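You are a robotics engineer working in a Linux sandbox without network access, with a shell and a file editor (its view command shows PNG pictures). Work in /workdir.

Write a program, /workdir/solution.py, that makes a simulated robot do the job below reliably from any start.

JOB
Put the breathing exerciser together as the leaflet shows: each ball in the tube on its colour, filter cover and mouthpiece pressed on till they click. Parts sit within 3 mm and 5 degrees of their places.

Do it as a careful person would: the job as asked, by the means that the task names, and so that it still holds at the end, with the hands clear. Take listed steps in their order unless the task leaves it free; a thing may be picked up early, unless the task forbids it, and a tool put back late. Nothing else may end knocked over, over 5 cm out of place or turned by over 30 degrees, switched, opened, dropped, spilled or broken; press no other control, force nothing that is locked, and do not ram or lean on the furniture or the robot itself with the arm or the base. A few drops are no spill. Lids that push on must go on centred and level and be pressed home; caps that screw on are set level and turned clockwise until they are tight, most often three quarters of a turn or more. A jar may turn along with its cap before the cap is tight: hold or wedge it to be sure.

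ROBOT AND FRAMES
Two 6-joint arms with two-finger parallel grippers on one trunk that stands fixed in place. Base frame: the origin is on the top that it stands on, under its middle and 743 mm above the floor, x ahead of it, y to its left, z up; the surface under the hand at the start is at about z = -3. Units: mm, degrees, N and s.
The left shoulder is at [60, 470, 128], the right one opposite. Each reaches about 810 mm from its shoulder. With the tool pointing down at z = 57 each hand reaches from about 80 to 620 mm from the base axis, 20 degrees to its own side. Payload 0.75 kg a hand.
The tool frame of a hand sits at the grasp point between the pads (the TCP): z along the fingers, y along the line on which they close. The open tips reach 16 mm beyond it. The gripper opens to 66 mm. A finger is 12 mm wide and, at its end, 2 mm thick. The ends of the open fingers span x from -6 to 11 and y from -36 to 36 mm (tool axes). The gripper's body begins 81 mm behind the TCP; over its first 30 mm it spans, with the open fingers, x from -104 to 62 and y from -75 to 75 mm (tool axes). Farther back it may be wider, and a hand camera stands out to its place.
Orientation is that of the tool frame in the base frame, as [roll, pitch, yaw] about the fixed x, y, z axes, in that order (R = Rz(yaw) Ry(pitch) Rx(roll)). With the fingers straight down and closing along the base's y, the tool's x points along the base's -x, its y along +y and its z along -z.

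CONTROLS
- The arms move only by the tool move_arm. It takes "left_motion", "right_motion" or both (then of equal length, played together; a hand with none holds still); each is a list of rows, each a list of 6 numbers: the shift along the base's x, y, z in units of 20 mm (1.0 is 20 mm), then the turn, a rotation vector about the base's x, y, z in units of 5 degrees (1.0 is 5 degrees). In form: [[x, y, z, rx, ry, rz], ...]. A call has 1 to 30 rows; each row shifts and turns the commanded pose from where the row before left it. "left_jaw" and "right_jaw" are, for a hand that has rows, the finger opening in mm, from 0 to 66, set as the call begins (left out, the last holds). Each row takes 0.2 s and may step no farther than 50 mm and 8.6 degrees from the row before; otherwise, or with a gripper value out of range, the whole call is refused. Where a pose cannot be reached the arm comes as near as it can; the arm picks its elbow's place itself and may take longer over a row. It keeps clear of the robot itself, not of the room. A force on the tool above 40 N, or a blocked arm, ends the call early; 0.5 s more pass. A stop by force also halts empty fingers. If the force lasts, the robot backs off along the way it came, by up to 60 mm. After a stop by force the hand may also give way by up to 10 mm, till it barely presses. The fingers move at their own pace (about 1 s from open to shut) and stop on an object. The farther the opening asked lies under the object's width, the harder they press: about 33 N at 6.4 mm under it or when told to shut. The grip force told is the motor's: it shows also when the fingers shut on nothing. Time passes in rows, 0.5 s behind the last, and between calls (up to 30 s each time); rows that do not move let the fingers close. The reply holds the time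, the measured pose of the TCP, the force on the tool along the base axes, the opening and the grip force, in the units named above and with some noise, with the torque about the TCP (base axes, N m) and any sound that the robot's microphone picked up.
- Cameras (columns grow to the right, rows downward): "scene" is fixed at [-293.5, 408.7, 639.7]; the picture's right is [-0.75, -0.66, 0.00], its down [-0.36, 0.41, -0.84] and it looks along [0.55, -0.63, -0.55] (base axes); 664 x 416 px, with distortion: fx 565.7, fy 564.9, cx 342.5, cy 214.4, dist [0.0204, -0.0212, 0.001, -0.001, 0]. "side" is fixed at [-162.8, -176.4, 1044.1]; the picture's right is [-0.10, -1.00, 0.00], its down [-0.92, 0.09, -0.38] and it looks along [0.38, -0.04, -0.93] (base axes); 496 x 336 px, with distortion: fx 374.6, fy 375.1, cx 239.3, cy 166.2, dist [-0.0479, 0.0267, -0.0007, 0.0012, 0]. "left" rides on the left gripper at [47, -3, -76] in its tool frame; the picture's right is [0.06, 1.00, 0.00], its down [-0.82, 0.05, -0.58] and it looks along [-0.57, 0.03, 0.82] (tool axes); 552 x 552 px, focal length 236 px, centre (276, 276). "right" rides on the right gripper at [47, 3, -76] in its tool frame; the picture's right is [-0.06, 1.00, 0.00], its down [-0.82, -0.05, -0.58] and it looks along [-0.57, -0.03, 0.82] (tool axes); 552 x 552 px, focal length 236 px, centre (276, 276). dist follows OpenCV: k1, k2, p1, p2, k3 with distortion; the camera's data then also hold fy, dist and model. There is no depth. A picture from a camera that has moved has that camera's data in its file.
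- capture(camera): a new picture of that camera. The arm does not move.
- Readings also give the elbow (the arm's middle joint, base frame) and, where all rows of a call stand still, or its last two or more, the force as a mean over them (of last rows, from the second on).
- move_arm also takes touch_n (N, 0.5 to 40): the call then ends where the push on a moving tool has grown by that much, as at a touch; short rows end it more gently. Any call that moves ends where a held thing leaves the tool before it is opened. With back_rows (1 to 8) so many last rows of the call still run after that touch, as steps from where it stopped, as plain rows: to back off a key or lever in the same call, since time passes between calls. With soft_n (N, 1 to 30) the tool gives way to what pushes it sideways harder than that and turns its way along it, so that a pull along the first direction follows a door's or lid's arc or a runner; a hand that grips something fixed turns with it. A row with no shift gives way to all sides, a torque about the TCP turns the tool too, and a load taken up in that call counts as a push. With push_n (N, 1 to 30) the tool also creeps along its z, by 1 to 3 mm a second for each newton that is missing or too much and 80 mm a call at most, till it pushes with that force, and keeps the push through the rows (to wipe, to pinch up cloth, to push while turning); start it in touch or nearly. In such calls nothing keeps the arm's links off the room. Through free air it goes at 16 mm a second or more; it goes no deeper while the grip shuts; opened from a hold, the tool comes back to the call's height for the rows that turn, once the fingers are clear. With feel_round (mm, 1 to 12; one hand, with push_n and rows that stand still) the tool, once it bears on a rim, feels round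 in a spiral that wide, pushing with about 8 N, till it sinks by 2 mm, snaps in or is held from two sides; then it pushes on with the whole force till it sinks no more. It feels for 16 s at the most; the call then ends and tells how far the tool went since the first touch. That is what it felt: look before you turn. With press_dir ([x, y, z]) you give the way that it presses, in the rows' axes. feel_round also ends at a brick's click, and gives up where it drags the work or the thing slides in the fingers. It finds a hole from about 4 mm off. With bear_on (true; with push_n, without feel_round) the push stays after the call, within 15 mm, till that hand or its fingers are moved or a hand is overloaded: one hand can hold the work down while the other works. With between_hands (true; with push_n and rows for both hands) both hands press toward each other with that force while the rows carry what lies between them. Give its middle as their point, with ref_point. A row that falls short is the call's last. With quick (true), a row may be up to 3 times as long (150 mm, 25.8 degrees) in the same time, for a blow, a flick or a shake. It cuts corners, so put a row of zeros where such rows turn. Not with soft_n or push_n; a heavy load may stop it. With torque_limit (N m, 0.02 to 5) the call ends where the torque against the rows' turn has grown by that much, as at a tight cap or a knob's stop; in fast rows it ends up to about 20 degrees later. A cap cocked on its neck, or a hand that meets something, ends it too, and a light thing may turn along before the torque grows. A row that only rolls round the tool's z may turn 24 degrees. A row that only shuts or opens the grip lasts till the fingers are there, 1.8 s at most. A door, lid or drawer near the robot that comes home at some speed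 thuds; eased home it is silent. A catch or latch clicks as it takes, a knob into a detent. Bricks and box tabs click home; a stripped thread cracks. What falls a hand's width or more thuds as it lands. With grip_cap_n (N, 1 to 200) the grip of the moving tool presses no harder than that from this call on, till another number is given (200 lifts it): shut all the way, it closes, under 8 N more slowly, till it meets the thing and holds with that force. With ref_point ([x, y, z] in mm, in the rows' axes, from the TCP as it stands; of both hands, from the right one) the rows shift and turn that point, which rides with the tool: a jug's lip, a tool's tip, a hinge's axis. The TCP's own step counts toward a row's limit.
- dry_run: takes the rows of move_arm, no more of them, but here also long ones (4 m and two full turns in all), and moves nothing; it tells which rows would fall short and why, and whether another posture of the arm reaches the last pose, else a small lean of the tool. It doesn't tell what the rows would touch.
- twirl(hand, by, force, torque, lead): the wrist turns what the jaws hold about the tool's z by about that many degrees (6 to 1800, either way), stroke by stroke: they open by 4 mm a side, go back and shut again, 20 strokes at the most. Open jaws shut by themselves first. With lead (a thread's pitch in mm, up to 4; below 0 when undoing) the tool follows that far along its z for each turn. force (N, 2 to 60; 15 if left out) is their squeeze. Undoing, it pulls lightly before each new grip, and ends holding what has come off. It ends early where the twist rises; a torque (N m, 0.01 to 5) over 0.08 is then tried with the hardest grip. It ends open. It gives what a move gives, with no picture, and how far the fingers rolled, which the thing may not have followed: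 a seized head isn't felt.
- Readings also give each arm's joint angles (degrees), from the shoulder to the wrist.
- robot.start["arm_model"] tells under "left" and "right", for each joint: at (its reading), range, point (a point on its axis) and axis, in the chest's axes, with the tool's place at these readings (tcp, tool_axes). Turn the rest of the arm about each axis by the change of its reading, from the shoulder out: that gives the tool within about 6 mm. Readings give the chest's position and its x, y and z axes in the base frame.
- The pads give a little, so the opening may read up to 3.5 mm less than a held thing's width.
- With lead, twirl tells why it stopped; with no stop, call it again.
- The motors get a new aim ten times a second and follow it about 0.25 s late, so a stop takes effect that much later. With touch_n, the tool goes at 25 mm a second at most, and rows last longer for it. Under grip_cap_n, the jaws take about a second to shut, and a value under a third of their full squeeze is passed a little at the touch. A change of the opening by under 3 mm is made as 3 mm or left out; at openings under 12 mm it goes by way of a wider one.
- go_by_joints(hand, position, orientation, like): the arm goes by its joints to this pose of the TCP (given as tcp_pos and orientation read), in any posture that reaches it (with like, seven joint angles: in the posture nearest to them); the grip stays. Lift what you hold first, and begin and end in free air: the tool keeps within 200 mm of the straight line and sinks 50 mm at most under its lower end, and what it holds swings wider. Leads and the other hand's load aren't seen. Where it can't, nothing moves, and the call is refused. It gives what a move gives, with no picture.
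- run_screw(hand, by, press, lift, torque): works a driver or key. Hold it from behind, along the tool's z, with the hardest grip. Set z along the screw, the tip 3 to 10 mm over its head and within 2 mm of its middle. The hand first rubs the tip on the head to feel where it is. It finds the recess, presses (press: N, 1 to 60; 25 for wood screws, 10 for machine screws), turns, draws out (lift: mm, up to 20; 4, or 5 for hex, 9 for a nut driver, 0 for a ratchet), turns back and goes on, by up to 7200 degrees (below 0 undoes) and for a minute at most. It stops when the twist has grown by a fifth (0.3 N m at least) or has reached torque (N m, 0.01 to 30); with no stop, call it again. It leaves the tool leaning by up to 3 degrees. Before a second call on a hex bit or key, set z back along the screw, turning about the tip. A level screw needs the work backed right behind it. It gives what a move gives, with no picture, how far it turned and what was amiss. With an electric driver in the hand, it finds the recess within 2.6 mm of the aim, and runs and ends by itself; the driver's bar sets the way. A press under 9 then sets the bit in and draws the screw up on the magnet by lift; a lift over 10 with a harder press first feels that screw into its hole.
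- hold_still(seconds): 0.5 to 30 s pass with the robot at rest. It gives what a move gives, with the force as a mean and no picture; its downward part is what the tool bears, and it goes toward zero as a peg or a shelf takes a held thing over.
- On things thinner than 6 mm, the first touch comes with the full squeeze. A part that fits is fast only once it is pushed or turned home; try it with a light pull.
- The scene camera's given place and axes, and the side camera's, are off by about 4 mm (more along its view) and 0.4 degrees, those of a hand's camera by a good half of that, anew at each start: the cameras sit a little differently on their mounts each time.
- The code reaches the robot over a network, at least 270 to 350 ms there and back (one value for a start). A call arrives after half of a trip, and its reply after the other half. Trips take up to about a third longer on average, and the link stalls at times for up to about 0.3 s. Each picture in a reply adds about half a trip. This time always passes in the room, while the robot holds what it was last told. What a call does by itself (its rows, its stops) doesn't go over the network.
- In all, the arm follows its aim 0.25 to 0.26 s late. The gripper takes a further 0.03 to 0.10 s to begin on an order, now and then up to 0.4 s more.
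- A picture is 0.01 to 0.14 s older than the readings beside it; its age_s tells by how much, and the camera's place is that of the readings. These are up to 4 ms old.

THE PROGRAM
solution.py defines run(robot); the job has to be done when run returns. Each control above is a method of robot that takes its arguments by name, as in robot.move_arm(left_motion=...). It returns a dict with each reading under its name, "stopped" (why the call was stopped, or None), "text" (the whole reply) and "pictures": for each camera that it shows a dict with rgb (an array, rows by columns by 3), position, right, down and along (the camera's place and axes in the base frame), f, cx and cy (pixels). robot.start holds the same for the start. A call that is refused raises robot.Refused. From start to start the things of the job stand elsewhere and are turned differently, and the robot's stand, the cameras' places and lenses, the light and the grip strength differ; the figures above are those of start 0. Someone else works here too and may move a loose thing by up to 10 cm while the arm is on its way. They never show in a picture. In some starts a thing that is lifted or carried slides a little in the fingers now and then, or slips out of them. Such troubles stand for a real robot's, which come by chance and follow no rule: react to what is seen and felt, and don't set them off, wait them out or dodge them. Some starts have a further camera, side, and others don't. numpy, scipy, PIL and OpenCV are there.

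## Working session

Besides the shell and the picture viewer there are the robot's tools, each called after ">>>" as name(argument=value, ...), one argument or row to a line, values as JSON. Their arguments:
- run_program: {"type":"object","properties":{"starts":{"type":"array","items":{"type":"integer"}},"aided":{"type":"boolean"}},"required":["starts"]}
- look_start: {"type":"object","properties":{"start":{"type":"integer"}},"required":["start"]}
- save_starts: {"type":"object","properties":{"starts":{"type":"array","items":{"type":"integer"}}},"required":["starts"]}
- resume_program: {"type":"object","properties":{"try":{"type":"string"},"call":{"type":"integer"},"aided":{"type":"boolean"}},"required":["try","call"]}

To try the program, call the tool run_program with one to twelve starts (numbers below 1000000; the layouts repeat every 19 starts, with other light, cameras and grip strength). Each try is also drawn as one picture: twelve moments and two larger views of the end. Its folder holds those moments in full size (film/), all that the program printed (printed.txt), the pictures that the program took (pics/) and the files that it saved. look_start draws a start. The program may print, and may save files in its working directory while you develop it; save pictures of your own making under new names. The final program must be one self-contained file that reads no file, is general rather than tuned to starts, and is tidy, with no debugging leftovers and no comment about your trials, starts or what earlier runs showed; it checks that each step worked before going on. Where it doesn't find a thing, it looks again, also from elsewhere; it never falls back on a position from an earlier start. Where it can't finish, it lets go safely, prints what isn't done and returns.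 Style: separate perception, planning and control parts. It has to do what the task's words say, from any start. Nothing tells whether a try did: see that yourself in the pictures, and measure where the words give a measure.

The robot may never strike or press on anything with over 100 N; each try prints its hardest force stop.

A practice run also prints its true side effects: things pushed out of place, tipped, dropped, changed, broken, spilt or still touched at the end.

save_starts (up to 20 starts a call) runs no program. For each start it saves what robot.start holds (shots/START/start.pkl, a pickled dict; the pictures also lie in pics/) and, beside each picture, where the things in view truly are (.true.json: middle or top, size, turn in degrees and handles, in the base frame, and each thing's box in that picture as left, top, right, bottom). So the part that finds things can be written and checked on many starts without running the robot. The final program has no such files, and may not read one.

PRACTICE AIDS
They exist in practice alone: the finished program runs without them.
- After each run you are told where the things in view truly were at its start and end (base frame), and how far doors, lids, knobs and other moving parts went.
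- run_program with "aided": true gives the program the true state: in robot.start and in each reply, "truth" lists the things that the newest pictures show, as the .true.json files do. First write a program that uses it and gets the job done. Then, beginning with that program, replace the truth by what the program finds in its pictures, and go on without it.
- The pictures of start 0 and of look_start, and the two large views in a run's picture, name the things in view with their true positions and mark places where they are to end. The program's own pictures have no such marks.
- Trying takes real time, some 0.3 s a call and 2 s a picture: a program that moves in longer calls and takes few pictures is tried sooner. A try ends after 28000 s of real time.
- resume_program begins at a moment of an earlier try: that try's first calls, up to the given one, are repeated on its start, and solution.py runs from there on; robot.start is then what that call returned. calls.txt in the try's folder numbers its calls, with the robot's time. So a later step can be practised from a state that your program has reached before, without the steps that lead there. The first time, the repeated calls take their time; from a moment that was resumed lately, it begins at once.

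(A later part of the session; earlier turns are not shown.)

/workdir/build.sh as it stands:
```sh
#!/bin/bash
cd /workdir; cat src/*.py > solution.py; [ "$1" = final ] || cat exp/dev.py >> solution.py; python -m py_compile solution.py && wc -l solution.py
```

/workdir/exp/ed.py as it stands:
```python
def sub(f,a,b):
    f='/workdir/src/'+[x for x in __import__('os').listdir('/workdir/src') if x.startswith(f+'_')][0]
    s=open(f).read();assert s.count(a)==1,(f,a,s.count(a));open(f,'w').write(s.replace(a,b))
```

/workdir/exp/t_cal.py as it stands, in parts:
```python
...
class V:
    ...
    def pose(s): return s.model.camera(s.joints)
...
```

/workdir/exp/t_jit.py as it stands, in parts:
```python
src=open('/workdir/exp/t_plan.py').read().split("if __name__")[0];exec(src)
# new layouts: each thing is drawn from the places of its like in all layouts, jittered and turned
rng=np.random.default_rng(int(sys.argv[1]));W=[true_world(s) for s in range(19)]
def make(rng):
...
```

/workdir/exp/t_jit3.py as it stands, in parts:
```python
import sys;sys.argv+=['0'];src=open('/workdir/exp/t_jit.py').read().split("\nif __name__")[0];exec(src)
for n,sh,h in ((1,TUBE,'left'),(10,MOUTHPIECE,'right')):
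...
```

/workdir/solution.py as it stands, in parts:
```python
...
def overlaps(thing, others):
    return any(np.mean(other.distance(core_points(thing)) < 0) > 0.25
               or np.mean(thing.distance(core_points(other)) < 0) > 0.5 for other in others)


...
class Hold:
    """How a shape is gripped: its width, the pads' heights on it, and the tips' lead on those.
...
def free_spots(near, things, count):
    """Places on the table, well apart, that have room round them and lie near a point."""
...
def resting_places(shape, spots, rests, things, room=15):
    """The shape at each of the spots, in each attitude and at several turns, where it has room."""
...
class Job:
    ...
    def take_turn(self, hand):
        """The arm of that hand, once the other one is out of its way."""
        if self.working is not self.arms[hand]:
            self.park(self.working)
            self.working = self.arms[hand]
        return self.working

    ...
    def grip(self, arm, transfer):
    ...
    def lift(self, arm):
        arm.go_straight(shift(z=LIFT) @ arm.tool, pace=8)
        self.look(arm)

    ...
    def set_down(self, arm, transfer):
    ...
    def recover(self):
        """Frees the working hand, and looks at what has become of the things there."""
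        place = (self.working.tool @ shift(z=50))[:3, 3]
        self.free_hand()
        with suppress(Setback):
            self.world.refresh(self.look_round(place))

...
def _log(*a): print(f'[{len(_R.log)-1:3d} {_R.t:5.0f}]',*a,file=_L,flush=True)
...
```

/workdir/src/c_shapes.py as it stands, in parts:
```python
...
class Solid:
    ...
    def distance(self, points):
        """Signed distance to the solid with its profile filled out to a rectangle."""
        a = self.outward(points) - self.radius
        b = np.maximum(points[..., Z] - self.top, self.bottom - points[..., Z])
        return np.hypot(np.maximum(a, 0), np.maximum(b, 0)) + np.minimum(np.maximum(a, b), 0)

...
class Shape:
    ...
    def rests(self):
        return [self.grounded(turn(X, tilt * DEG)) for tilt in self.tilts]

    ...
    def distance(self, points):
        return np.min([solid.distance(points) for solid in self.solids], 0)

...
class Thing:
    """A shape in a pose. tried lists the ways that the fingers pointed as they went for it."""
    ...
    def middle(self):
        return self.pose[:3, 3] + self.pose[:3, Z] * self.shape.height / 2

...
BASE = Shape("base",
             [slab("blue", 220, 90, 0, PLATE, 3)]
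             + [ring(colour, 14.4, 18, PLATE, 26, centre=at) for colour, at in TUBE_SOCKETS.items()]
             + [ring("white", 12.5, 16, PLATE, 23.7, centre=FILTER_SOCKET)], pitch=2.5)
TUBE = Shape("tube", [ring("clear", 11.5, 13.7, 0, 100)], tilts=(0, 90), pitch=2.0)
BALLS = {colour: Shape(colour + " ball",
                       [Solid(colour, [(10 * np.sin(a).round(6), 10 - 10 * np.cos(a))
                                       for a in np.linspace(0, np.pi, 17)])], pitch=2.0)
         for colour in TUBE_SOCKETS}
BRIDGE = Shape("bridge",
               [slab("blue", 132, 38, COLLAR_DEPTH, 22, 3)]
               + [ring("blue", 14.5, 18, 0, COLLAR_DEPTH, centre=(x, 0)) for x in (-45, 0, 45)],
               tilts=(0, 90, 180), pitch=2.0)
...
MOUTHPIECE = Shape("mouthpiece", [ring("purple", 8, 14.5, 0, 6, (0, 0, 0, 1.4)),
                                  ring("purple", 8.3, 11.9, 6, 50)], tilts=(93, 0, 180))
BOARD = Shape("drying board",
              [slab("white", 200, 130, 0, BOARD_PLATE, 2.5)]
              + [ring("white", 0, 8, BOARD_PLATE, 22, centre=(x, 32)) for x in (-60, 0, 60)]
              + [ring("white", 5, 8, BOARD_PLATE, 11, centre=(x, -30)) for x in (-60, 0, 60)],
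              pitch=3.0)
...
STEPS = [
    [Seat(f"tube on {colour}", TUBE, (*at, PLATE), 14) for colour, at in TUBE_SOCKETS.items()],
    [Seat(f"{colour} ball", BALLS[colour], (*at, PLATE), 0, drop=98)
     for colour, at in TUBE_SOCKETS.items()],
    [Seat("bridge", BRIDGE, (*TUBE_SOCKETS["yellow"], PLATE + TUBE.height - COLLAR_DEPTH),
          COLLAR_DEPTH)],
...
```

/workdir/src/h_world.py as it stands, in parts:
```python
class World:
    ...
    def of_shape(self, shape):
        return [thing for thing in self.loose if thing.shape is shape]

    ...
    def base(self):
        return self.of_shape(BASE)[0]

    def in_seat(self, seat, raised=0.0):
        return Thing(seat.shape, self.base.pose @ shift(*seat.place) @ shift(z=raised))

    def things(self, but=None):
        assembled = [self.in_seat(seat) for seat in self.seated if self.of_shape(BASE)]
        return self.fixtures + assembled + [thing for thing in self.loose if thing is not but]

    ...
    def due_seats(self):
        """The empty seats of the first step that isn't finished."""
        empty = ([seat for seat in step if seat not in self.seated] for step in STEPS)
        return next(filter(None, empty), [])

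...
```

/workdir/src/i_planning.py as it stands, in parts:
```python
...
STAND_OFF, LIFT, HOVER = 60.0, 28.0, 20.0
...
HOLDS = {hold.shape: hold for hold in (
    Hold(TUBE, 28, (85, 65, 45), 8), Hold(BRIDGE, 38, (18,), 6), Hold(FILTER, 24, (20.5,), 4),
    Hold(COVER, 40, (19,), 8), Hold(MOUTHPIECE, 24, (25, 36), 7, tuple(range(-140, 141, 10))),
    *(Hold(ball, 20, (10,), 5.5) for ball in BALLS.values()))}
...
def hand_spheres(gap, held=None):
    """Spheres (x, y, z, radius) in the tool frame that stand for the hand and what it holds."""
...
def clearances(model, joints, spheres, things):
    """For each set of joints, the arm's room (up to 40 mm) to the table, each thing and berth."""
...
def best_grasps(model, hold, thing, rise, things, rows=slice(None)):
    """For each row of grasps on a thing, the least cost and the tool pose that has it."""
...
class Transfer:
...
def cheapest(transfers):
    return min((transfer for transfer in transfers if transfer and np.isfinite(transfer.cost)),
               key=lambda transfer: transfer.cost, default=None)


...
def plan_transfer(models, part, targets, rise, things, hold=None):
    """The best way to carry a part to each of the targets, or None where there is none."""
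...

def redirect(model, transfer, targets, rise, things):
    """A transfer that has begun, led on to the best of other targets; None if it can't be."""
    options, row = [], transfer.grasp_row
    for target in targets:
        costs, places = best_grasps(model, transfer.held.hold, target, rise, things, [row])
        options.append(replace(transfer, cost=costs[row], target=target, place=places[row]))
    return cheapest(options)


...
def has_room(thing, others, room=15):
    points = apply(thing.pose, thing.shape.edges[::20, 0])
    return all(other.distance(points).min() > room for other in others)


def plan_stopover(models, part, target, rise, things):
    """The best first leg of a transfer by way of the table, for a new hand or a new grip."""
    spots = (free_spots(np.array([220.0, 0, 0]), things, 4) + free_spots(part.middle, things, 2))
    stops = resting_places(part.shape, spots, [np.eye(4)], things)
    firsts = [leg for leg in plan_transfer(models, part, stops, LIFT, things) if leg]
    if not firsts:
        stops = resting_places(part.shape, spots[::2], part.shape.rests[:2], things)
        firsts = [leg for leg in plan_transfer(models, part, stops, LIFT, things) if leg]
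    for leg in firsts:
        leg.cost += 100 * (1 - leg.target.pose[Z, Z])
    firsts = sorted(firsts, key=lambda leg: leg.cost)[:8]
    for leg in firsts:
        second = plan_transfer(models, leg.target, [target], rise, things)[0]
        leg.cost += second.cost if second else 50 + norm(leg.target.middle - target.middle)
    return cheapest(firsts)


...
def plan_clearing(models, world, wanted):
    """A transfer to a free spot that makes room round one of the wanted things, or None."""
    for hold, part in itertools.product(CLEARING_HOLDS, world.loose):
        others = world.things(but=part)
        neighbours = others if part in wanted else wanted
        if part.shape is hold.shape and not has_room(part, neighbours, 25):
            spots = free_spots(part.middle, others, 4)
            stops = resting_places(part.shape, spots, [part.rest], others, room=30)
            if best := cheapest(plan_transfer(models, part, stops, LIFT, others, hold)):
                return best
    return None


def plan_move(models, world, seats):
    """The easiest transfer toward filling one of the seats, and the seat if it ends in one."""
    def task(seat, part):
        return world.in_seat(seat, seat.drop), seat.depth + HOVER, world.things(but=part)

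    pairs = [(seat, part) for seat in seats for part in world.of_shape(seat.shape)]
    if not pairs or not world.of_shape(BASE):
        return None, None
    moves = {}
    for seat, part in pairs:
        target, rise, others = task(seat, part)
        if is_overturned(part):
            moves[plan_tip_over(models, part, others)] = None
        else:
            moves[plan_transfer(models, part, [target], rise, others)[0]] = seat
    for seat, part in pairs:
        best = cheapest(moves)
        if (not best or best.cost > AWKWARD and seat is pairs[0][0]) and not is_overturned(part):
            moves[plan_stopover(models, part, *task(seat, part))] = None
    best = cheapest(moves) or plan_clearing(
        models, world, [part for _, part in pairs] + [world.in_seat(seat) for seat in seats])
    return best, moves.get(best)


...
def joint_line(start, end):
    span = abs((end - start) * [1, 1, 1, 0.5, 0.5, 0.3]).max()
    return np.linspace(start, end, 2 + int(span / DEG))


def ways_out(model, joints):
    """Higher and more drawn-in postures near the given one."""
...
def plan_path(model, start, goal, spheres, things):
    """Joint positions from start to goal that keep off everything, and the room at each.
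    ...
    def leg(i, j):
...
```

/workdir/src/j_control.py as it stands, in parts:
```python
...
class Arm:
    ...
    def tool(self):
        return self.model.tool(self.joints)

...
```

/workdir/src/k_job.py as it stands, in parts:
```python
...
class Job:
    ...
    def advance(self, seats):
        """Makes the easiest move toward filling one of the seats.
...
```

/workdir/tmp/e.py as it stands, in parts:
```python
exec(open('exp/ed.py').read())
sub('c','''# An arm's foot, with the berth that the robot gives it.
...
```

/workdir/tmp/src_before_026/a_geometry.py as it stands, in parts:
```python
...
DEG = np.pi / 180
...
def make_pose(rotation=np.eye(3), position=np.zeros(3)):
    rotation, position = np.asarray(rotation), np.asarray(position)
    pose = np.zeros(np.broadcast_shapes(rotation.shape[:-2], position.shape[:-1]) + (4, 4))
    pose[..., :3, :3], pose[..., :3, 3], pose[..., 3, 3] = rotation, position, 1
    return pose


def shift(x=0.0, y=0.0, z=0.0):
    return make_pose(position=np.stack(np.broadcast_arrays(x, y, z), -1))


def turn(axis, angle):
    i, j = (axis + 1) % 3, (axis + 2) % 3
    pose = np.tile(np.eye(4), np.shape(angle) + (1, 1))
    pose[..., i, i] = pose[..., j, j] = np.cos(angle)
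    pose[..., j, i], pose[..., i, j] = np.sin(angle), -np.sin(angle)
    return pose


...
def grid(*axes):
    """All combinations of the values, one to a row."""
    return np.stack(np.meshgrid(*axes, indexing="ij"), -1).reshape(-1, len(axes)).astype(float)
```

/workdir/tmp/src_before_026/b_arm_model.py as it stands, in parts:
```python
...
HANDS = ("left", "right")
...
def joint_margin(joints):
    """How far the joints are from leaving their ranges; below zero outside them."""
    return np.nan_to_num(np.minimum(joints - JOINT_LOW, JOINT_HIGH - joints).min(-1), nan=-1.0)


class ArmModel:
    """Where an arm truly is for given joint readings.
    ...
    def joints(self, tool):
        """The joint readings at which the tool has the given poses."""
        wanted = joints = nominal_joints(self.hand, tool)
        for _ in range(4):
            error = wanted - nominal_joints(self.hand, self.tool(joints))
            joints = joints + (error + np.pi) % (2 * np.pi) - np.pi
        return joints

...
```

```bash
cd /workdir && python - <<'E'
exec(open('exp/ed.py').read())
sub('i','''        others = world.things(but=part)
        neighbours = others if part in wanted else wanted
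        if part.shape is hold.shape and not has_room(part, neighbours, 25):
''','''        if part.shape is hold.shape and not has_room(part, wanted, 25):
            others = world.things(but=part)
''')
sub('i','"""A transfer to a free spot that makes room round one of the wanted things, or None."""','"""A transfer to a free spot of one of the wanted things, or of a part beside it; or None."""')
E
cat > exp/t_jit4.py <<'E'
import sys;src=open('/workdir/exp/t_jit.py').read().split("\nif __name__")[0];exec(src)
# can a part be picked at all, at the real places of parts, at any yaw?
sh=[TUBE,MOUTHPIECE,BRIDGE][int(sys.argv[1])];rest=sh.rests[sh is TUBE];M=[ArmModel(h) for h in HANDS];tot=bad=sn=0
for s,w in enumerate(W):
    for p in w.loose:
        if p.shape in (BASE,BOARD) or (p.shape in (TUBE,*BALLS.values()))!=(sh is TUBE): continue
        O=w.fixtures+[w.base]+w.of_shape(BOARD);o=''
        for yaw in range(0,180,20):
            x=Thing(sh,shift(*p.middle[:2])@turn(Z,yaw*DEG)@rest)
            if not has_room(x,O,15): o+=' ';continue
            f=lambda H:any(np.isfinite(best_grasps(m,H,Thing(sh,x.pose@e),LIFT,O)[0]).any() for m in M for e in [np.eye(4),shift(z=sh.height)@turn(X,np.pi)][:1+(sh is TUBE)])
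            o+='.' if f(HOLDS[sh]) else 's' if f(HOLDS[sh].snug) else 'X'
        tot+=len(o.replace(' ',''));bad+=o.count('X');sn+=o.count('s')
        if 'X' in o or 's' in o: print(s,p.middle[:2].round(),o,[(k.shape.name,round(k.distance(p.middle[None])[0])) for k in O if k.distance(p.middle[None])[0]<90],flush=True)
print(sh.name,tot,'snug',sn,'bad',bad)
E
(python exp/t_jit4.py 0 > tmp/c1.txt 2>&1 &) ; python exp/t_jit.py 1 2; python exp/t_jit.py 10 11;python exp/t_jit4.py 1; python exp/t_jit4.py 2; sleep 100; cat tmp/c1.txt
```

```text
1 31s ok 13
10 23s ok 11
mouthpiece 657 snug 0 bad 0
8 [ 580. -287.] .       s [("leaflet's stand", 53)]
bridge 528 snug 1 bad 0
2 [614. 270.] ........s []
6 [629. 272.] ........s []
tube 662 snug 2 bad 0
```

```bash
cd /workdir && cat > exp/t_jit2.py <<'E'
import sys;sys.argv+=['0'];src=open('/workdir/exp/t_jit.py').read().split("\nif __name__")[0];exec(src)
j=make(np.random.default_rng(50));j.advance(STEPS[0]);t,seat=plan_move(j.models,j.world,j.world.due_seats());j.world.loose.remove(t.part);m=j.models[t.hand]
q=m.joints(np.array([shift(z=LIFT)@t.pick,shift(z=34)@t.place]));S=hand_spheres(28,t.held);O=j.world.things()
print(t.cost,t.place[:3,3],plan_path(m,*q,S,O) is not None)
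n=ways_out(m,q[1]);print(np.c_[m.tool(n)[:,:3,3]-m.tool(q[1])[:3,3],clearances(m,n,S,O).min(1),[clearances(m,joint_line(q[1],x),S,O).min() for x in n]].round())
n=ways_out(m,q[0]);print(np.c_[m.tool(n)[:,:3,3]-m.tool(q[0])[:3,3],clearances(m,n,S,O).min(1),[clearances(m,joint_line(q[0],x),S,O).min() for x in n]].round()[:8])
E
python exp/t_jit2.py
```

```text
0.528801040378324 [131.95 -50.43 105.  ] False
[[   0.   -0.   20.   17.   17.]
 [   0.    0.   50.   17.   17.]
 [ -70.   -0.   25.  -44.  -44.]
 [ -70.   70.   25.  -62.  -62.]
 [ -70.   70.  100.  -62.  -62.]
 [   0.    0.   25.   17.   17.]
 [   0.   70.   25.  -23.  -23.]
 [   0.   70.  100.  -23.  -23.]
 [  70.    0.   25.   11.   -3.]
 [  70.   70.   25.   29.  -13.]
 [  70.   70.  100.   40.  -11.]
 [-150.  150.  110.  -24.  -65.]
 [   0.  150.  110.   -8.  -27.]
 [ 150.  150.  110.   40.  -14.]
 [  -3.   21.  136.  -17.  -17.]
 [ -10.   75.  261.  -30.  -44.]
 [ -27.  194.  399.   40.  -44.]
 [ -34.  248.  200.   40.  -44.]]
[[  0.  -0.  20.  40.  27.]
 [  0.   0.  50.  40.  27.]
 [ -0.   0.  90.  40.  27.]
 [  0.  -0. 130.  40.  27.]
 [-70. -70.  25.  40.  27.]
 [-70. -70. 100.  40.  27.]
 [-70. -70. 200.  40.  27.]
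 [-70.  -0.  25.  40.  27.]]
```

```bash
cd /workdir && cat >> exp/t_jit2.py <<'E'
print('fine')
off=grid((0,20,40,60,80),(0,20,40,60),(50,65,80));n=m.joints(make_pose(position=off)@m.tool(q[1]));g=joint_margin(n)>-3*DEG;n=n[g]
r=np.c_[off[g],clearances(m,n,S,O).min(1),[clearances(m,joint_line(q[1],x),S,O).min() for x in n]].round();print(r[r[:,4]>0])
print(j.world.base.pose[:3,3],[s.name for s in j.world.seated],j.world.in_seat(j.world.seated[0]).middle)
E
python exp/t_jit2.py | sed -n '/fine/,$p'
```

```text
fine
[[ 0.  0. 50. 17. 17.]
 [ 0.  0. 65. 17. 17.]
 [ 0. 20. 50. 11. 11.]
 [ 0. 20. 65. 11. 11.]
 [ 0. 20. 80. 12. 12.]
 [20.  0. 50.  2.  2.]
 [20.  0. 65.  2.  2.]]
[165.07 -40.27   0.  ] ['tube on green'] [173.95 -25.77  62.  ]
```

```bash
cd /workdir && python - <<'E'
exec(open('exp/ed.py').read())
sub('i','''def redirect(model''','''def plan_seating(models, part, target, rise, things):
    """The best transfer of a part to a seat that leaves a free way between the two, or None."""
    def has_way(transfer):
        model, held = models[transfer.hand], transfer.held
        ends = model.joints(shift(z=[LIFT, rise]) @ [transfer.pick, transfer.place])
        return plan_path(model, *ends, hand_spheres(held.hold.width, held), things)

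    options = [plan_transfer({hand: models[hand]}, part, [target], rise, things)[0]
               for hand in HANDS]
    return cheapest(option for option in options if option and has_way(option))


def redirect(model''')
sub('i','second = plan_transfer(models, leg.target, [target], rise, things)[0]','second = plan_seating(models, leg.target, target, rise, things)')
sub('i','moves[plan_transfer(models, part, [target], rise, others)[0]] = seat','moves[plan_seating(models, part, target, rise, others)] = seat')
E
python exp/t_jit.py 50 51; (python exp/t_jit.py 100 190 > tmp/c1.txt 2>&1 &) ; python exp/t_plan.py $(seq 0 18) | cut -c1-230 > tmp/c3.txt; python exp/t_jit.py 190 260 > tmp/c2.txt 2>&1; sleep 60
```

```text
50 25s ok 10
Still running in the background as job /tmp/bash_jobs.1000/7ed529566a6a (pid 12637).
```

```bash
cd /workdir && awk '{print $1,$2,NF-2,($0~/[[!]/)}' tmp/c3.txt | tr '\n' ';'; echo; cat tmp/c1.txt tmp/c2.txt | wc -l; cat tmp/c1.txt tmp/c2.txt | grep -v ' ok '; sleep 560
```

```text
0 46s 11 0;1 19s 10 0;2 20s 10 0;3 20s 10 0;4 16s 10 0;5 23s 10 0;6 38s 14 0;7 23s 10 0;8 44s 12 0;9 32s 11 0;10 35s 11 0;11 35s 11 0;12 30s 11 0;13 36s 11 0;14 20s 10 0;15 19s 10 0;16 29s 11 0;17 25s 10 0;18 21s 10 0;
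51
```

```bash
cd /workdir && sleep 500; cat tmp/c1.txt tmp/c2.txt | wc -l; cat tmp/c1.txt tmp/c2.txt | grep -v ' ok '
```

```text
148
```

```bash
cd /workdir && cat > exp/shuffle.py <<'E'

_survey0=Job.survey
def _survey(j):
    _survey0(j);w=j.world;rng=np.random.default_rng(int(abs(_R.start['left_tcp_pos'][0]*1e3+_R.start['right_tcp_pos'][1]*10)))
    H=Hold(BASE,36,(21,),5,(-20,-10,0,10,20),offsets=(0,));H.__dict__['grasps']=shift(15,8)@H.grasps
    def carry(t):
        try:
            arm,j.transfer=j.take_turn(t.hand),t;j.grip(arm,t);j.lift(arm);j.set_down(arm,t)
        except Setback as e: print('shuffle:',e)
        j.recover()
    for part in [w.loose[k] for k in rng.permutation(len(w.loose)) if w.loose[k].shape in HOLDS][:SNUG]:
        if part not in w.loose: continue
        O=w.things(but=part);stops=resting_places(part.shape,free_spots(part.middle+np.r_[rng.normal(size=2)*100,0],O,2),[part.rest],O,30)
        t=cheapest(plan_transfer(j.models,part,stops,LIFT,O,HOLDS[part.shape].snug))
        if t: _log('SNUG',part.shape.name);carry(t)
    O=w.things(but=w.base)
    for _ in range(3000):
        T=Thing(BASE,shift(rng.uniform(130,420),rng.uniform(-230,110))@turn(Z,rng.uniform(0,7)))
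        if abs(T.pose[:3,0]@w.base.pose[:3,0])<0.9 and has_room(T,O,20) and not overlaps(T,O):
            t=plan_transfer(j.models,w.base,[T],LIFT,O,H)[0]
            if t: _log('SHUFFLE',T.middle);carry(t);break
    _log('SHUFFLED');print('shuffled')
Job.survey=_survey
E
./build.sh; cat exp/shuffle.py >> solution.py; echo "SNUG=2" >> solution.py; awk 'length>100' src/*.py; cat tmp/c1.txt tmp/c2.txt | grep -vc ' ok '
```

```text
2412 solution.py
0
```

>>> run_program(
  starts=[9501,9502,9504,9505,9507,9510,9512,9514,9515,9517],
  aided=true,
)

```text
start 9501: the program ran to its end; ended at 926 s after 583 calls; force stops 0; side effects: none; picture: runs/030_start9501/film.png
truly, at the start (base frame, mm): exerciser base middle [254.0, -63.0, 13.0], turned -18.0 degrees; clear tube middle [254.0, 370.0, 50.0], turned -140.0 degrees; red ball middle [232.0, 156.0, 10.0], turned -46.0 degrees; clear tube middle [306.0, 283.0, 50.0], turned -60.0 degrees; yellow ball middle [372.0, 72.0, 10.0], turned 158.0 degrees; clear tube middle [230.0, 262.0, 50.0], turned 172.0 degrees; green ball middle [410.0, 14.0, 10.0], turned 55.0 degrees; top bridge middle [466.0, -92.0, 11.0], turned -145.0 degrees; filter middle [390.0, -223.0, 12.0], turned 136.0 degrees; filter cover middle [256.0, -257.0, 22.0], turned 135.0 degrees; mouthpiece middle [317.0, -362.0, 13.0], turned 61.0 degrees; drying board middle [471.0, 295.0, 11.0], turned -93.0 degrees; exerciser leaflet middle [657.0, 36.0, 132.0], turned -93.0 degrees
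truly, at the end (base frame, mm): exerciser base middle [245.0, -110.0, 13.0], turned 56.0 degrees; clear tube middle [221.0, -130.0, 62.0], turned -125.0 degrees; red ball middle [196.0, -168.0, 22.0], turned -87.0 degrees; clear tube middle [196.0, -167.0, 62.0], turned -154.0 degrees; yellow ball middle [222.0, -131.0, 22.0], turned 34.0 degrees; clear tube middle [246.0, -93.0, 62.0], turned 117.0 degrees; green ball middle [248.0, -94.0, 22.0], turned 76.0 degrees; top bridge middle [221.0, -130.0, 113.0], turned -124.0 degrees; filter middle [282.0, -40.0, 24.0], turned 172.0 degrees; filter cover middle [282.0, -41.0, 34.0], turned 172.0 degrees; mouthpiece middle [282.0, -41.0, 65.0], turned -19.0 degrees; drying board middle [471.0, 295.0, 11.0], turned -93.0 degrees
shuffled
Looking again: the arm can't reach there.
The exerciser is put together.

start 9502: the program ran to its end; ended at 1596 s after 1142 calls; force stops 0; side effects: none; picture: runs/030_start9502/film.png
truly, at the start (base frame, mm): exerciser base middle [301.0, -96.0, 12.0], turned 13.0 degrees; clear tube middle [338.0, 198.0, 49.0], turned -110.0 degrees; red ball middle [360.0, 348.0, 9.0], turned 20.0 degrees; clear tube middle [237.0, 34.0, 49.0], turned -87.0 degrees; yellow ball middle [614.0, 270.0, 9.0], turned 97.0 degrees; clear tube middle [466.0, -1.0, 49.0], turned 154.0 degrees; green ball middle [360.0, 50.0, 9.0], turned -119.0 degrees; top bridge middle [310.0, -469.0, 10.0], turned -40.0 degrees; filter middle [526.0, -312.0, 11.0], turned -144.0 degrees; filter cover middle [380.0, -272.0, 21.0], turned 7.0 degrees; mouthpiece middle [593.0, -333.0, 13.0], turned 119.0 degrees; drying board middle [450.0, 179.0, 10.0], turned -87.0 degrees; exerciser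 leaflet middle [667.0, -64.0, 132.0], turned -86.0 degrees
truly, at the end (base frame, mm): exerciser base middle [132.0, -152.0, 12.0], turned 72.0 degrees; clear tube middle [129.0, -135.0, 61.0], turned -121.0 degrees; red ball middle [102.0, -223.0, 21.0], turned -60.0 degrees; clear tube middle [115.0, -178.0, 61.0], turned -93.0 degrees; yellow ball middle [115.0, -180.0, 21.0], turned -11.0 degrees; clear tube middle [102.0, -221.0, 61.0], turned -159.0 degrees; green ball middle [128.0, -136.0, 21.0], turned -105.0 degrees; top bridge middle [115.0, -178.0, 112.0], turned 72.0 degrees; filter middle [148.0, -75.0, 23.0], turned 125.0 degrees; filter cover middle [148.0, -75.0, 34.0], turned 73.0 degrees; mouthpiece middle [149.0, -75.0, 66.0], turned 19.0 degrees
shuffled
Looking again: the tube on red doesn't go home.
Looking again: the tube on green doesn't go home.
Looking again: the yellow ball isn't where it was.
The exerciser is put together.

start 9504: the program ran to its end; ended at 854 s after 565 calls; force stops 0; side effects: none; picture: runs/030_start9504/film.png
truly, at the start (base frame, mm): exerciser base middle [385.0, -65.0, 9.0], turned -96.0 degrees; clear tube middle [274.0, 14.0, 46.0], turned 1.0 degrees; red ball middle [531.0, 5.0, 6.0], turned 149.0 degrees; clear tube middle [502.0, -73.0, 46.0], turned -23.0 degrees; yellow ball middle [370.0, 179.0, 6.0], turned 155.0 degrees; clear tube middle [371.0, 93.0, 46.0], turned -68.0 degrees; green ball middle [636.0, 152.0, 6.0], turned 46.0 degrees; top bridge middle [522.0, -450.0, 7.0], turned 58.0 degrees; filter middle [460.0, -144.0, 8.0], turned -123.0 degrees; filter cover middle [331.0, -275.0, 18.0], turned -90.0 degrees; mouthpiece middle [222.0, -145.0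, 10.0], turned -169.0 degrees; drying board middle [491.0, 176.0, 7.0], turned -95.0 degrees; exerciser leaflet middle [667.0, -90.0, 129.0], turned -95.0 degrees
truly, at the end (base frame, mm): exerciser base middle [195.0, 102.0, 9.0], turned -131.0 degrees; clear tube middle [191.0, 86.0, 58.0], turned -17.0 degrees; red ball middle [250.0, 152.0, 18.0], turned 63.0 degrees; clear tube middle [220.0, 120.0, 58.0], turned -22.0 degrees; yellow ball middle [221.0, 119.0, 18.0], turned 53.0 degrees; clear tube middle [250.0, 153.0, 58.0], turned -48.0 degrees; green ball middle [191.0, 85.0, 18.0], turned 155.0 degrees; top bridge middle [220.0, 120.0, 109.0], turned 49.0 degrees; filter middle [150.0, 38.0, 20.0], turned -107.0 degrees; filter cover middle [149.0, 38.0, 31.0], turned -56.0 degrees; mouthpiece middle [149.0, 37.0, 62.0], turned -68.0 degrees
shuffled
The exerciser is put together.

start 9505: the program ran to its end; ended at 817 s after 531 calls; force stops 0; side effects: none; picture: runs/030_start9505/film.png
truly, at the start (base frame, mm): exerciser base middle [240.0, 79.0, 5.0], turned -140.0 degrees; clear tube middle [314.0, 293.0, 42.0], turned 29.0 degrees; red ball middle [257.0, 314.0, 2.0], turned 53.0 degrees; clear tube middle [496.0, 403.0, 50.0], turned 123.0 degrees; yellow ball middle [407.0, 89.0, 2.0], turned 105.0 degrees; clear tube middle [485.0, 321.0, 50.0], turned -151.0 degrees; green ball middle [459.0, 176.0, 2.0], turned -55.0 degrees; top bridge middle [299.0, -255.0, 3.0], turned -116.0 degrees; filter middle [427.0, 2.0, 4.0], turned 48.0 degrees; filter cover middle [373.0, -127.0, 14.0], turned 174.0 degrees; mouthpiece middle [176.0, -259.0, 5.0], turned -89.0 degrees; drying board middle [432.0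, 339.0, 3.0], turned -98.0 degrees; exerciser leaflet middle [588.0, 44.0, 125.0], turned -95.0 degrees
truly, at the end (base frame, mm): exerciser base middle [144.0, 46.0, 5.0], turned -43.0 degrees; clear tube middle [161.0, 42.0, 54.0], turned -4.0 degrees; red ball middle [93.0, 103.0, 14.0], turned 16.0 degrees; clear tube middle [128.0, 72.0, 54.0], turned 91.0 degrees; yellow ball middle [129.0, 71.0, 14.0], turned 135.0 degrees; clear tube middle [95.0, 103.0, 54.0], turned 149.0 degrees; green ball middle [160.0, 41.0, 14.0], turned -34.0 degrees; top bridge middle [127.0, 73.0, 105.0], turned -43.0 degrees; filter middle [206.0, -1.0, 16.0], turned 103.0 degrees; filter cover middle [207.0, -1.0, 26.0], turned -70.0 degrees; mouthpiece middle [207.0, -1.0, 58.0], turned -47.0 degrees; drying board middle [432.0, 339.0, 3.0], turned -98.0 degrees
shuffled
The exerciser is put together.

start 9507: the program ran to its end; ended at 938 s after 598 calls; force stops 0; side effects: none; picture: runs/030_start9507/film.png
truly, at the start (base frame, mm): exerciser base middle [239.0, 115.0, 11.0], turned -168.0 degrees; clear tube middle [276.0, 387.0, 56.0], turned -81.0 degrees; clear tube middle [452.0, 452.0, 48.0], turned -130.0 degrees; yellow ball middle [389.0, 263.0, 8.0], turned 176.0 degrees; clear tube middle [390.0, 132.0, 48.0], turned -60.0 degrees; green ball middle [367.0, 206.0, 8.0], turned 27.0 degrees; top bridge middle [256.0, -304.0, 9.0], turned -3.0 degrees; filter middle [366.0, -86.0, 10.0], turned -35.0 degrees; filter cover middle [496.0, -141.0, 20.0], turned 105.0 degrees; mouthpiece middle [469.0, -70.0, 11.0], turned -97.0 degrees; drying board middle [277.0, 390.0, 9.0], turned -83.0 degrees; exerciser leaflet middle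 [585.0, 157.0, 130.0], turned -79.0 degrees
truly, at the end (base frame, mm): exerciser base middle [254.0, -115.0, 11.0], turned 120.0 degrees; clear tube middle [284.0, -184.0, 60.0], turned -96.0 degrees; red ball middle [284.0, -182.0, 20.0], turned -79.0 degrees; clear tube middle [262.0, -145.0, 60.0], turned -139.0 degrees; yellow ball middle [262.0, -144.0, 20.0], turned -147.0 degrees; clear tube middle [240.0, -105.0, 60.0], turned -90.0 degrees; green ball middle [239.0, -105.0, 20.0], turned 5.0 degrees; top bridge middle [263.0, -144.0, 111.0], turned 119.0 degrees; filter middle [208.0, -52.0, 22.0], turned -24.0 degrees; filter cover middle [208.0, -51.0, 32.0], turned -29.0 degrees; mouthpiece middle [208.0, -51.0, 64.0], turned -165.0 degrees; drying board middle [277.0, 390.0, 9.0], turned -83.0 degrees; pot of basil middle [497.0, 681.0, 123.0], turned -67.0 degrees
shuffled
The exerciser is put together.

start 9510: the program ran to its end; ended at 8566 s after 7010 calls; force stops 0; side effects: none; picture: runs/030_start9510/film.png
truly, at the start (base frame, mm): exerciser base middle [278.0, -96.0, 5.0], turned -88.0 degrees; clear tube middle [223.0, 205.0, 42.0], turned 114.0 degrees; red ball middle [276.0, 336.0, 2.0], turned 128.0 degrees; clear tube middle [463.0, 363.0, 42.0], turned 112.0 degrees; yellow ball middle [410.0, -14.0, 2.0], turned -44.0 degrees; clear tube middle [334.0, 27.0, 6.0], turned -177.0 degrees; green ball middle [482.0, 259.0, 2.0], turned -180.0 degrees; top bridge middle [223.0, -391.0, 3.0], turned -180.0 degrees; filter middle [471.0, -341.0, 4.0], turned 140.0 degrees; filter cover middle [376.0, -310.0, 14.0], turned -41.0 degrees; mouthpiece middle [454.0, -273.0, 5.0], turned 162.0 degrees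; drying board middle [398.0, 188.0, 3.0], turned -88.0 degrees; exerciser leaflet middle [599.0, -68.0, 124.0], turned -89.0 degrees
truly, at the end (base frame, mm): exerciser base middle [276.0, -125.0, 5.0], turned -41.0 degrees; clear tube middle [224.0, -69.0, 54.0], turned -149.0 degrees; red ball middle [224.0, -69.0, 14.0], turned 122.0 degrees; clear tube middle [258.0, -99.0, 54.0], turned -12.0 degrees; yellow ball middle [257.0, -98.0, 14.0], turned 50.0 degrees; clear tube middle [292.0, -128.0, 54.0], turned 74.0 degrees; green ball middle [291.0, -127.0, 14.0], turned 119.0 degrees; top bridge middle [259.0, -98.0, 105.0], turned -41.0 degrees; filter middle [340.0, -170.0, 16.0], turned -174.0 degrees; filter cover middle [340.0, -170.0, 26.0], turned 19.0 degrees; mouthpiece middle [339.0, -170.0, 57.0], turned -59.0 degrees; pot of basil middle [589.0, 484.0, 117.0], turned -76.0 degrees; drying board middle [398.0, 188.0, 3.0], turned -88.0 degrees
shuffled
Looking again: the tube on green doesn't go home.
Looking again: the tube on green doesn't go home.
Looking again: the tube on green doesn't go home.
Looking again: the tube on green doesn't go home.
Looking again: the tube on green doesn't go home.
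Looking again: the tube on green doesn't go home.
Looking again: the tube on green doesn't go home.
Looking again: the tube on green doesn't go home.
Looking again: the tube on green doesn't go home.
Looking again: the tube on green doesn't go home.
Looking again: the tube on green doesn't go home.
Looking again: the tube on green doesn't go home.
Looking again: the tube on green doesn't go home.
Looking again: the tube on green doesn't go home.
Looking again: the tube on green doesn't go home.
Looking again: the tube on green doesn't go home.
Looking again: the tube on green doesn't go home.
Looking again: the tube on green doesn't go home.
Looking again: the tube on green doesn't go home.
Looking again: the tube on green doesn't go home.
Looking again: the tube on green doesn't go home.
Looking again: the tube on green doesn't go home.
Looking again: the tube on green doesn't go home.
Looking again: the tube on green doesn't go home.
Looking again: the tube on green doesn't go home.
Looking again: the tube on green doesn't go home.
Looking again: the tube on green doesn't go home.
Looking again: the tube on green doesn't go home.
The exerciser is put together.

start 9512: the program ran to its end; ended at 818 s after 549 calls; force stops 0; side effects: none; picture: runs/030_start9512/film.png
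truly, at the start (base frame, mm): exerciser base middle [222.0, -45.0, 10.0], turned -148.0 degrees; clear tube middle [298.0, 422.0, 47.0], turned 59.0 degrees; red ball middle [234.0, 284.0, 7.0], turned 105.0 degrees; clear tube middle [225.0, 84.0, 47.0], turned -59.0 degrees; yellow ball middle [465.0, 212.0, 7.0], turned 83.0 degrees; clear tube middle [261.0, 168.0, 47.0], turned 77.0 degrees; green ball middle [439.0, -12.0, 7.0], turned 140.0 degrees; top bridge middle [351.0, -148.0, 8.0], turned -152.0 degrees; filter middle [448.0, -103.0, 9.0], turned -28.0 degrees; filter cover middle [296.0, -355.0, 19.0], turned 22.0 degrees; mouthpiece middle [441.0, -383.0, 10.0], turned -161.0 degrees; drying board middle [355.0, 250.0, 8.0], turned -76.0 degrees; exerciser leaflet middle [595.0, -48.0, 130.0], turned -76.0 degrees; pot of basil middle [477.0, 581.0, 122.0], turned -64.0 degrees
truly, at the end (base frame, mm): exerciser base middle [142.0, 42.0, 10.0], turned -59.0 degrees; clear tube middle [110.0, 111.0, 59.0], turned 3.0 degrees; red ball middle [112.0, 111.0, 19.0], turned 126.0 degrees; clear tube middle [134.0, 72.0, 59.0], turned -63.0 degrees; yellow ball middle [133.0, 72.0, 19.0], turned 19.0 degrees; clear tube middle [156.0, 34.0, 59.0], turned 98.0 degrees; green ball middle [157.0, 34.0, 19.0], turned -160.0 degrees; top bridge middle [133.0, 73.0, 110.0], turned -59.0 degrees; filter middle [189.0, -20.0, 21.0], turned 23.0 degrees; filter cover middle [189.0, -20.0, 32.0], turned 37.0 degrees; mouthpiece middle [189.0, -20.0, 63.0], turned -38.0 degrees; pot of basil middle [477.0, 581.0, 122.0], turned -64.0 degrees; drying board middle [355.0, 250.0, 8.0], turned -76.0 degrees
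shuffled
The exerciser is put together.

start 9514: the program ran to its end; ended at 10781 s after 9402 calls; force stops 0; side effects: none; picture: runs/030_start9514/film.png
truly, at the start (base frame, mm): exerciser base middle [177.0, -57.0, 7.0], turned -172.0 degrees; clear tube middle [370.0, -57.0, 44.0], turned 125.0 degrees; red ball middle [562.0, 198.0, 4.0], turned 2.0 degrees; clear tube middle [358.0, 338.0, 44.0], turned 107.0 degrees; yellow ball middle [224.0, 228.0, 4.0], turned -34.0 degrees; clear tube middle [424.0, 349.0, 44.0], turned 29.0 degrees; green ball middle [418.0, 5.0, 4.0], turned -57.0 degrees; top bridge middle [352.0, -371.0, 5.0], turned -8.0 degrees; filter middle [440.0, -80.0, 6.0], turned -152.0 degrees; filter cover middle [312.0, -215.0, 16.0], turned -7.0 degrees; mouthpiece middle [340.0, -501.0, 7.0], turned -3.0 degrees; drying board middle [423.0, 165.0, 5.0], turned -94.0 degrees; exerciser leaflet middle [609.0, -85.0, 127.0], turned -94.0 degrees
truly, at the end (base frame, mm): exerciser base middle [226.0, -33.0, 7.0], turned -89.0 degrees; clear tube middle [406.0, -275.0, 44.0], turned 143.0 degrees; red ball middle [562.0, 198.0, 4.0], turned 2.0 degrees; clear tube middle [284.0, 301.0, 44.0], turned 70.0 degrees; yellow ball middle [223.0, 162.0, 4.0], turned -1.0 degrees; clear tube middle [424.0, 349.0, 44.0], turned 29.0 degrees; green ball middle [418.0, 5.0, 4.0], turned -57.0 degrees; top bridge middle [352.0, -371.0, 5.0], turned -8.0 degrees; filter middle [440.0, -80.0, 6.0], turned -152.0 degrees; filter cover middle [312.0, -215.0, 16.0], turned -7.0 degrees; mouthpiece middle [340.0, -501.0, 7.0], turned -3.0 degrees
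 on green doesn't go home.
Looking again: the tube on red doesn't go home.
Looking again: the tube on red doesn't go home.
Looking again: the tube on red doesn't go home.
Looking again: the tube on red doesn't go home.
Looking again: the tube on red doesn't go home.
Looking again: the tube on red doesn't go home.
Looking again: the tube on red doesn't go home.
Looking again: the tube on red doesn't go home.
Looking again: the tube on red doesn't go home.
Looking again: the tube on red doesn't go home.
Looking again: the tube on red doesn't go home.
Looking again: the tube on red doesn't go home.
Looking again: the tube on red doesn't go home.
Looking again: the tube on red doesn't go home.
Looking again: the tube on red doesn't go home.
Looking again: the tube on red doesn't go home.
Looking again: the tube on red doesn't go home.
Looking again: the tube on red doesn't go home.
Looking again: the tube on red doesn't go home.
Looking again: the tube on red doesn't go home.
Looking again: the tube on red doesn't go home.
Looking again: the tube on red doesn't go home.
Looking again: the tube on red doesn't go home.
Looking again: the tube on red doesn't go home.
Looking again: the tube on red doesn't go home.
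Looking again: the tube on red doesn't go home.
Looking again: the tube on red doesn't go home.
Looking again: the tube on red doesn't go home.
Looking again: the tube on red doesn't go home.
Looking again: the tube on red doesn't go home.
Looking again: the tube on red doesn't go home.
Looking again: the tube on red doesn't go home.
Looking again: the tube on red doesn't go home.
Looking again: the tube on red doesn't go home.
Looking again: the tube on red doesn't go home.
Looking again: the tube on red doesn't go home.
Looking again: the tube on red doesn't go home.
Looking again: the tube on red doesn't go home.
Looking again: the tube on red doesn't go home.
Looking again: the tube on red doesn't go home.
Looking again: the tube on red doesn't go home.
Looking again: the tube on red doesn't go home.
Looking again: the tube on red doesn't go home.
Looking again: the tube on red doesn't go home.
Not done: the tube on red isn't in its place; the tube on yellow isn't in its place; the tube on green isn't in its place; the red ball isn't in its place; the yellow ball isn't in its place; the green ball isn't in its place; the bridge isn't in its place; the filter isn't in its place; the filter cover isn't in its place; the mouthpiece isn't in its place.

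start 9515: the program ran to its end; ended at 845 s after 569 calls; force stops 0; side effects: none; picture: runs/030_start9515/film.png
truly, at the start (base frame, mm): exerciser base middle [217.0, -51.0, 5.0], turned -149.0 degrees; clear tube middle [545.0, 157.0, 42.0], turned 61.0 degrees; red ball middle [366.0, -228.0, 2.0], turned -22.0 degrees; clear tube middle [237.0, 110.0, 42.0], turned -49.0 degrees; yellow ball middle [423.0, -21.0, 2.0], turned 159.0 degrees; clear tube middle [399.0, 267.0, 42.0], turned -82.0 degrees; green ball middle [539.0, 209.0, 2.0], turned -34.0 degrees; top bridge middle [379.0, -439.0, 3.0], turned -113.0 degrees; filter middle [369.0, -122.0, 4.0], turned -153.0 degrees; filter cover middle [113.0, -290.0, 14.0], turned -152.0 degrees; mouthpiece middle [268.0, -203.0, 5.0], turned 87.0 degrees; drying board middle [411.0, 114.0, 3.0], turned -88.0 degrees; exerciser leaflet middle [617.0, -130.0, 125.0], turned -88.0 degrees; pot of basil middle [603.0, 409.0, 117.0], turned -76.0 degrees
truly, at the end (base frame, mm): exerciser base middle [218.0, -43.0, 5.0], turned -40.0 degrees; clear tube middle [200.0, -18.0, 54.0], turned 55.0 degrees; red ball middle [166.0, 13.0, 14.0], turned 85.0 degrees; clear tube middle [235.0, -46.0, 54.0], turned -42.0 degrees; yellow ball middle [200.0, -19.0, 14.0], turned -143.0 degrees; clear tube middle [166.0, 12.0, 54.0], turned -134.0 degrees; green ball middle [234.0, -46.0, 14.0], turned -60.0 degrees; top bridge middle [200.0, -17.0, 105.0], turned -40.0 degrees; filter middle [284.0, -86.0, 16.0], turned -87.0 degrees; filter cover middle [283.0, -86.0, 26.0], turned 128.0 degrees; mouthpiece middle [283.0, -86.0, 58.0], turned -55.0 degrees; pot of basil middle [603.0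, 409.0, 117.0], turned -76.0 degrees
shuffled
The exerciser is put together.

start 9517: the program ran to its end; ended at 851 s after 534 calls; force stops 0; side effects: none; picture: runs/030_start9517/film.png
truly, at the start (base frame, mm): exerciser base middle [212.0, -194.0, 11.0], turned -101.0 degrees; clear tube middle [331.0, -120.0, 48.0], turned -177.0 degrees; red ball middle [535.0, 154.0, 8.0], turned -112.0 degrees; clear tube middle [393.0, 76.0, 56.0], turned 161.0 degrees; yellow ball middle [454.0, -221.0, 8.0], turned -84.0 degrees; clear tube middle [174.0, -42.0, 48.0], turned -8.0 degrees; green ball middle [340.0, -61.0, 8.0], turned 11.0 degrees; top bridge middle [443.0, -445.0, 9.0], turned 50.0 degrees; filter middle [385.0, -103.0, 10.0], turned -27.0 degrees; filter cover middle [215.0, -389.0, 20.0], turned -10.0 degrees; mouthpiece middle [376.0, -319.0, 12.0], turned 113.0 degrees; drying board middle [371.0, 147.0, 9.0], turned -78.0 degrees; exerciser leaflet middle [596.0, -117.0, 131.0], turned -87.0 degrees
truly, at the end (base frame, mm): exerciser base middle [206.0, 41.0, 11.0], turned -41.0 degrees; clear tube middle [189.0, 67.0, 60.0], turned -110.0 degrees; red ball middle [154.0, 97.0, 20.0], turned -142.0 degrees; clear tube middle [223.0, 38.0, 60.0], turned 143.0 degrees; yellow ball middle [190.0, 67.0, 20.0], turned -22.0 degrees; clear tube middle [155.0, 97.0, 60.0], turned 14.0 degrees; green ball middle [223.0, 37.0, 20.0], turned 14.0 degrees; top bridge middle [189.0, 68.0, 111.0], turned 139.0 degrees; filter middle [270.0, -4.0, 22.0], turned 47.0 degrees; filter cover middle [270.0, -4.0, 33.0], turned 166.0 degrees; mouthpiece middle [270.0, -4.0, 64.0], turned -51.0 degrees; pot of basil middle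 [573.0, 423.0, 123.0], turned -75.0 degrees
shuffled
The exerciser is put together.
```

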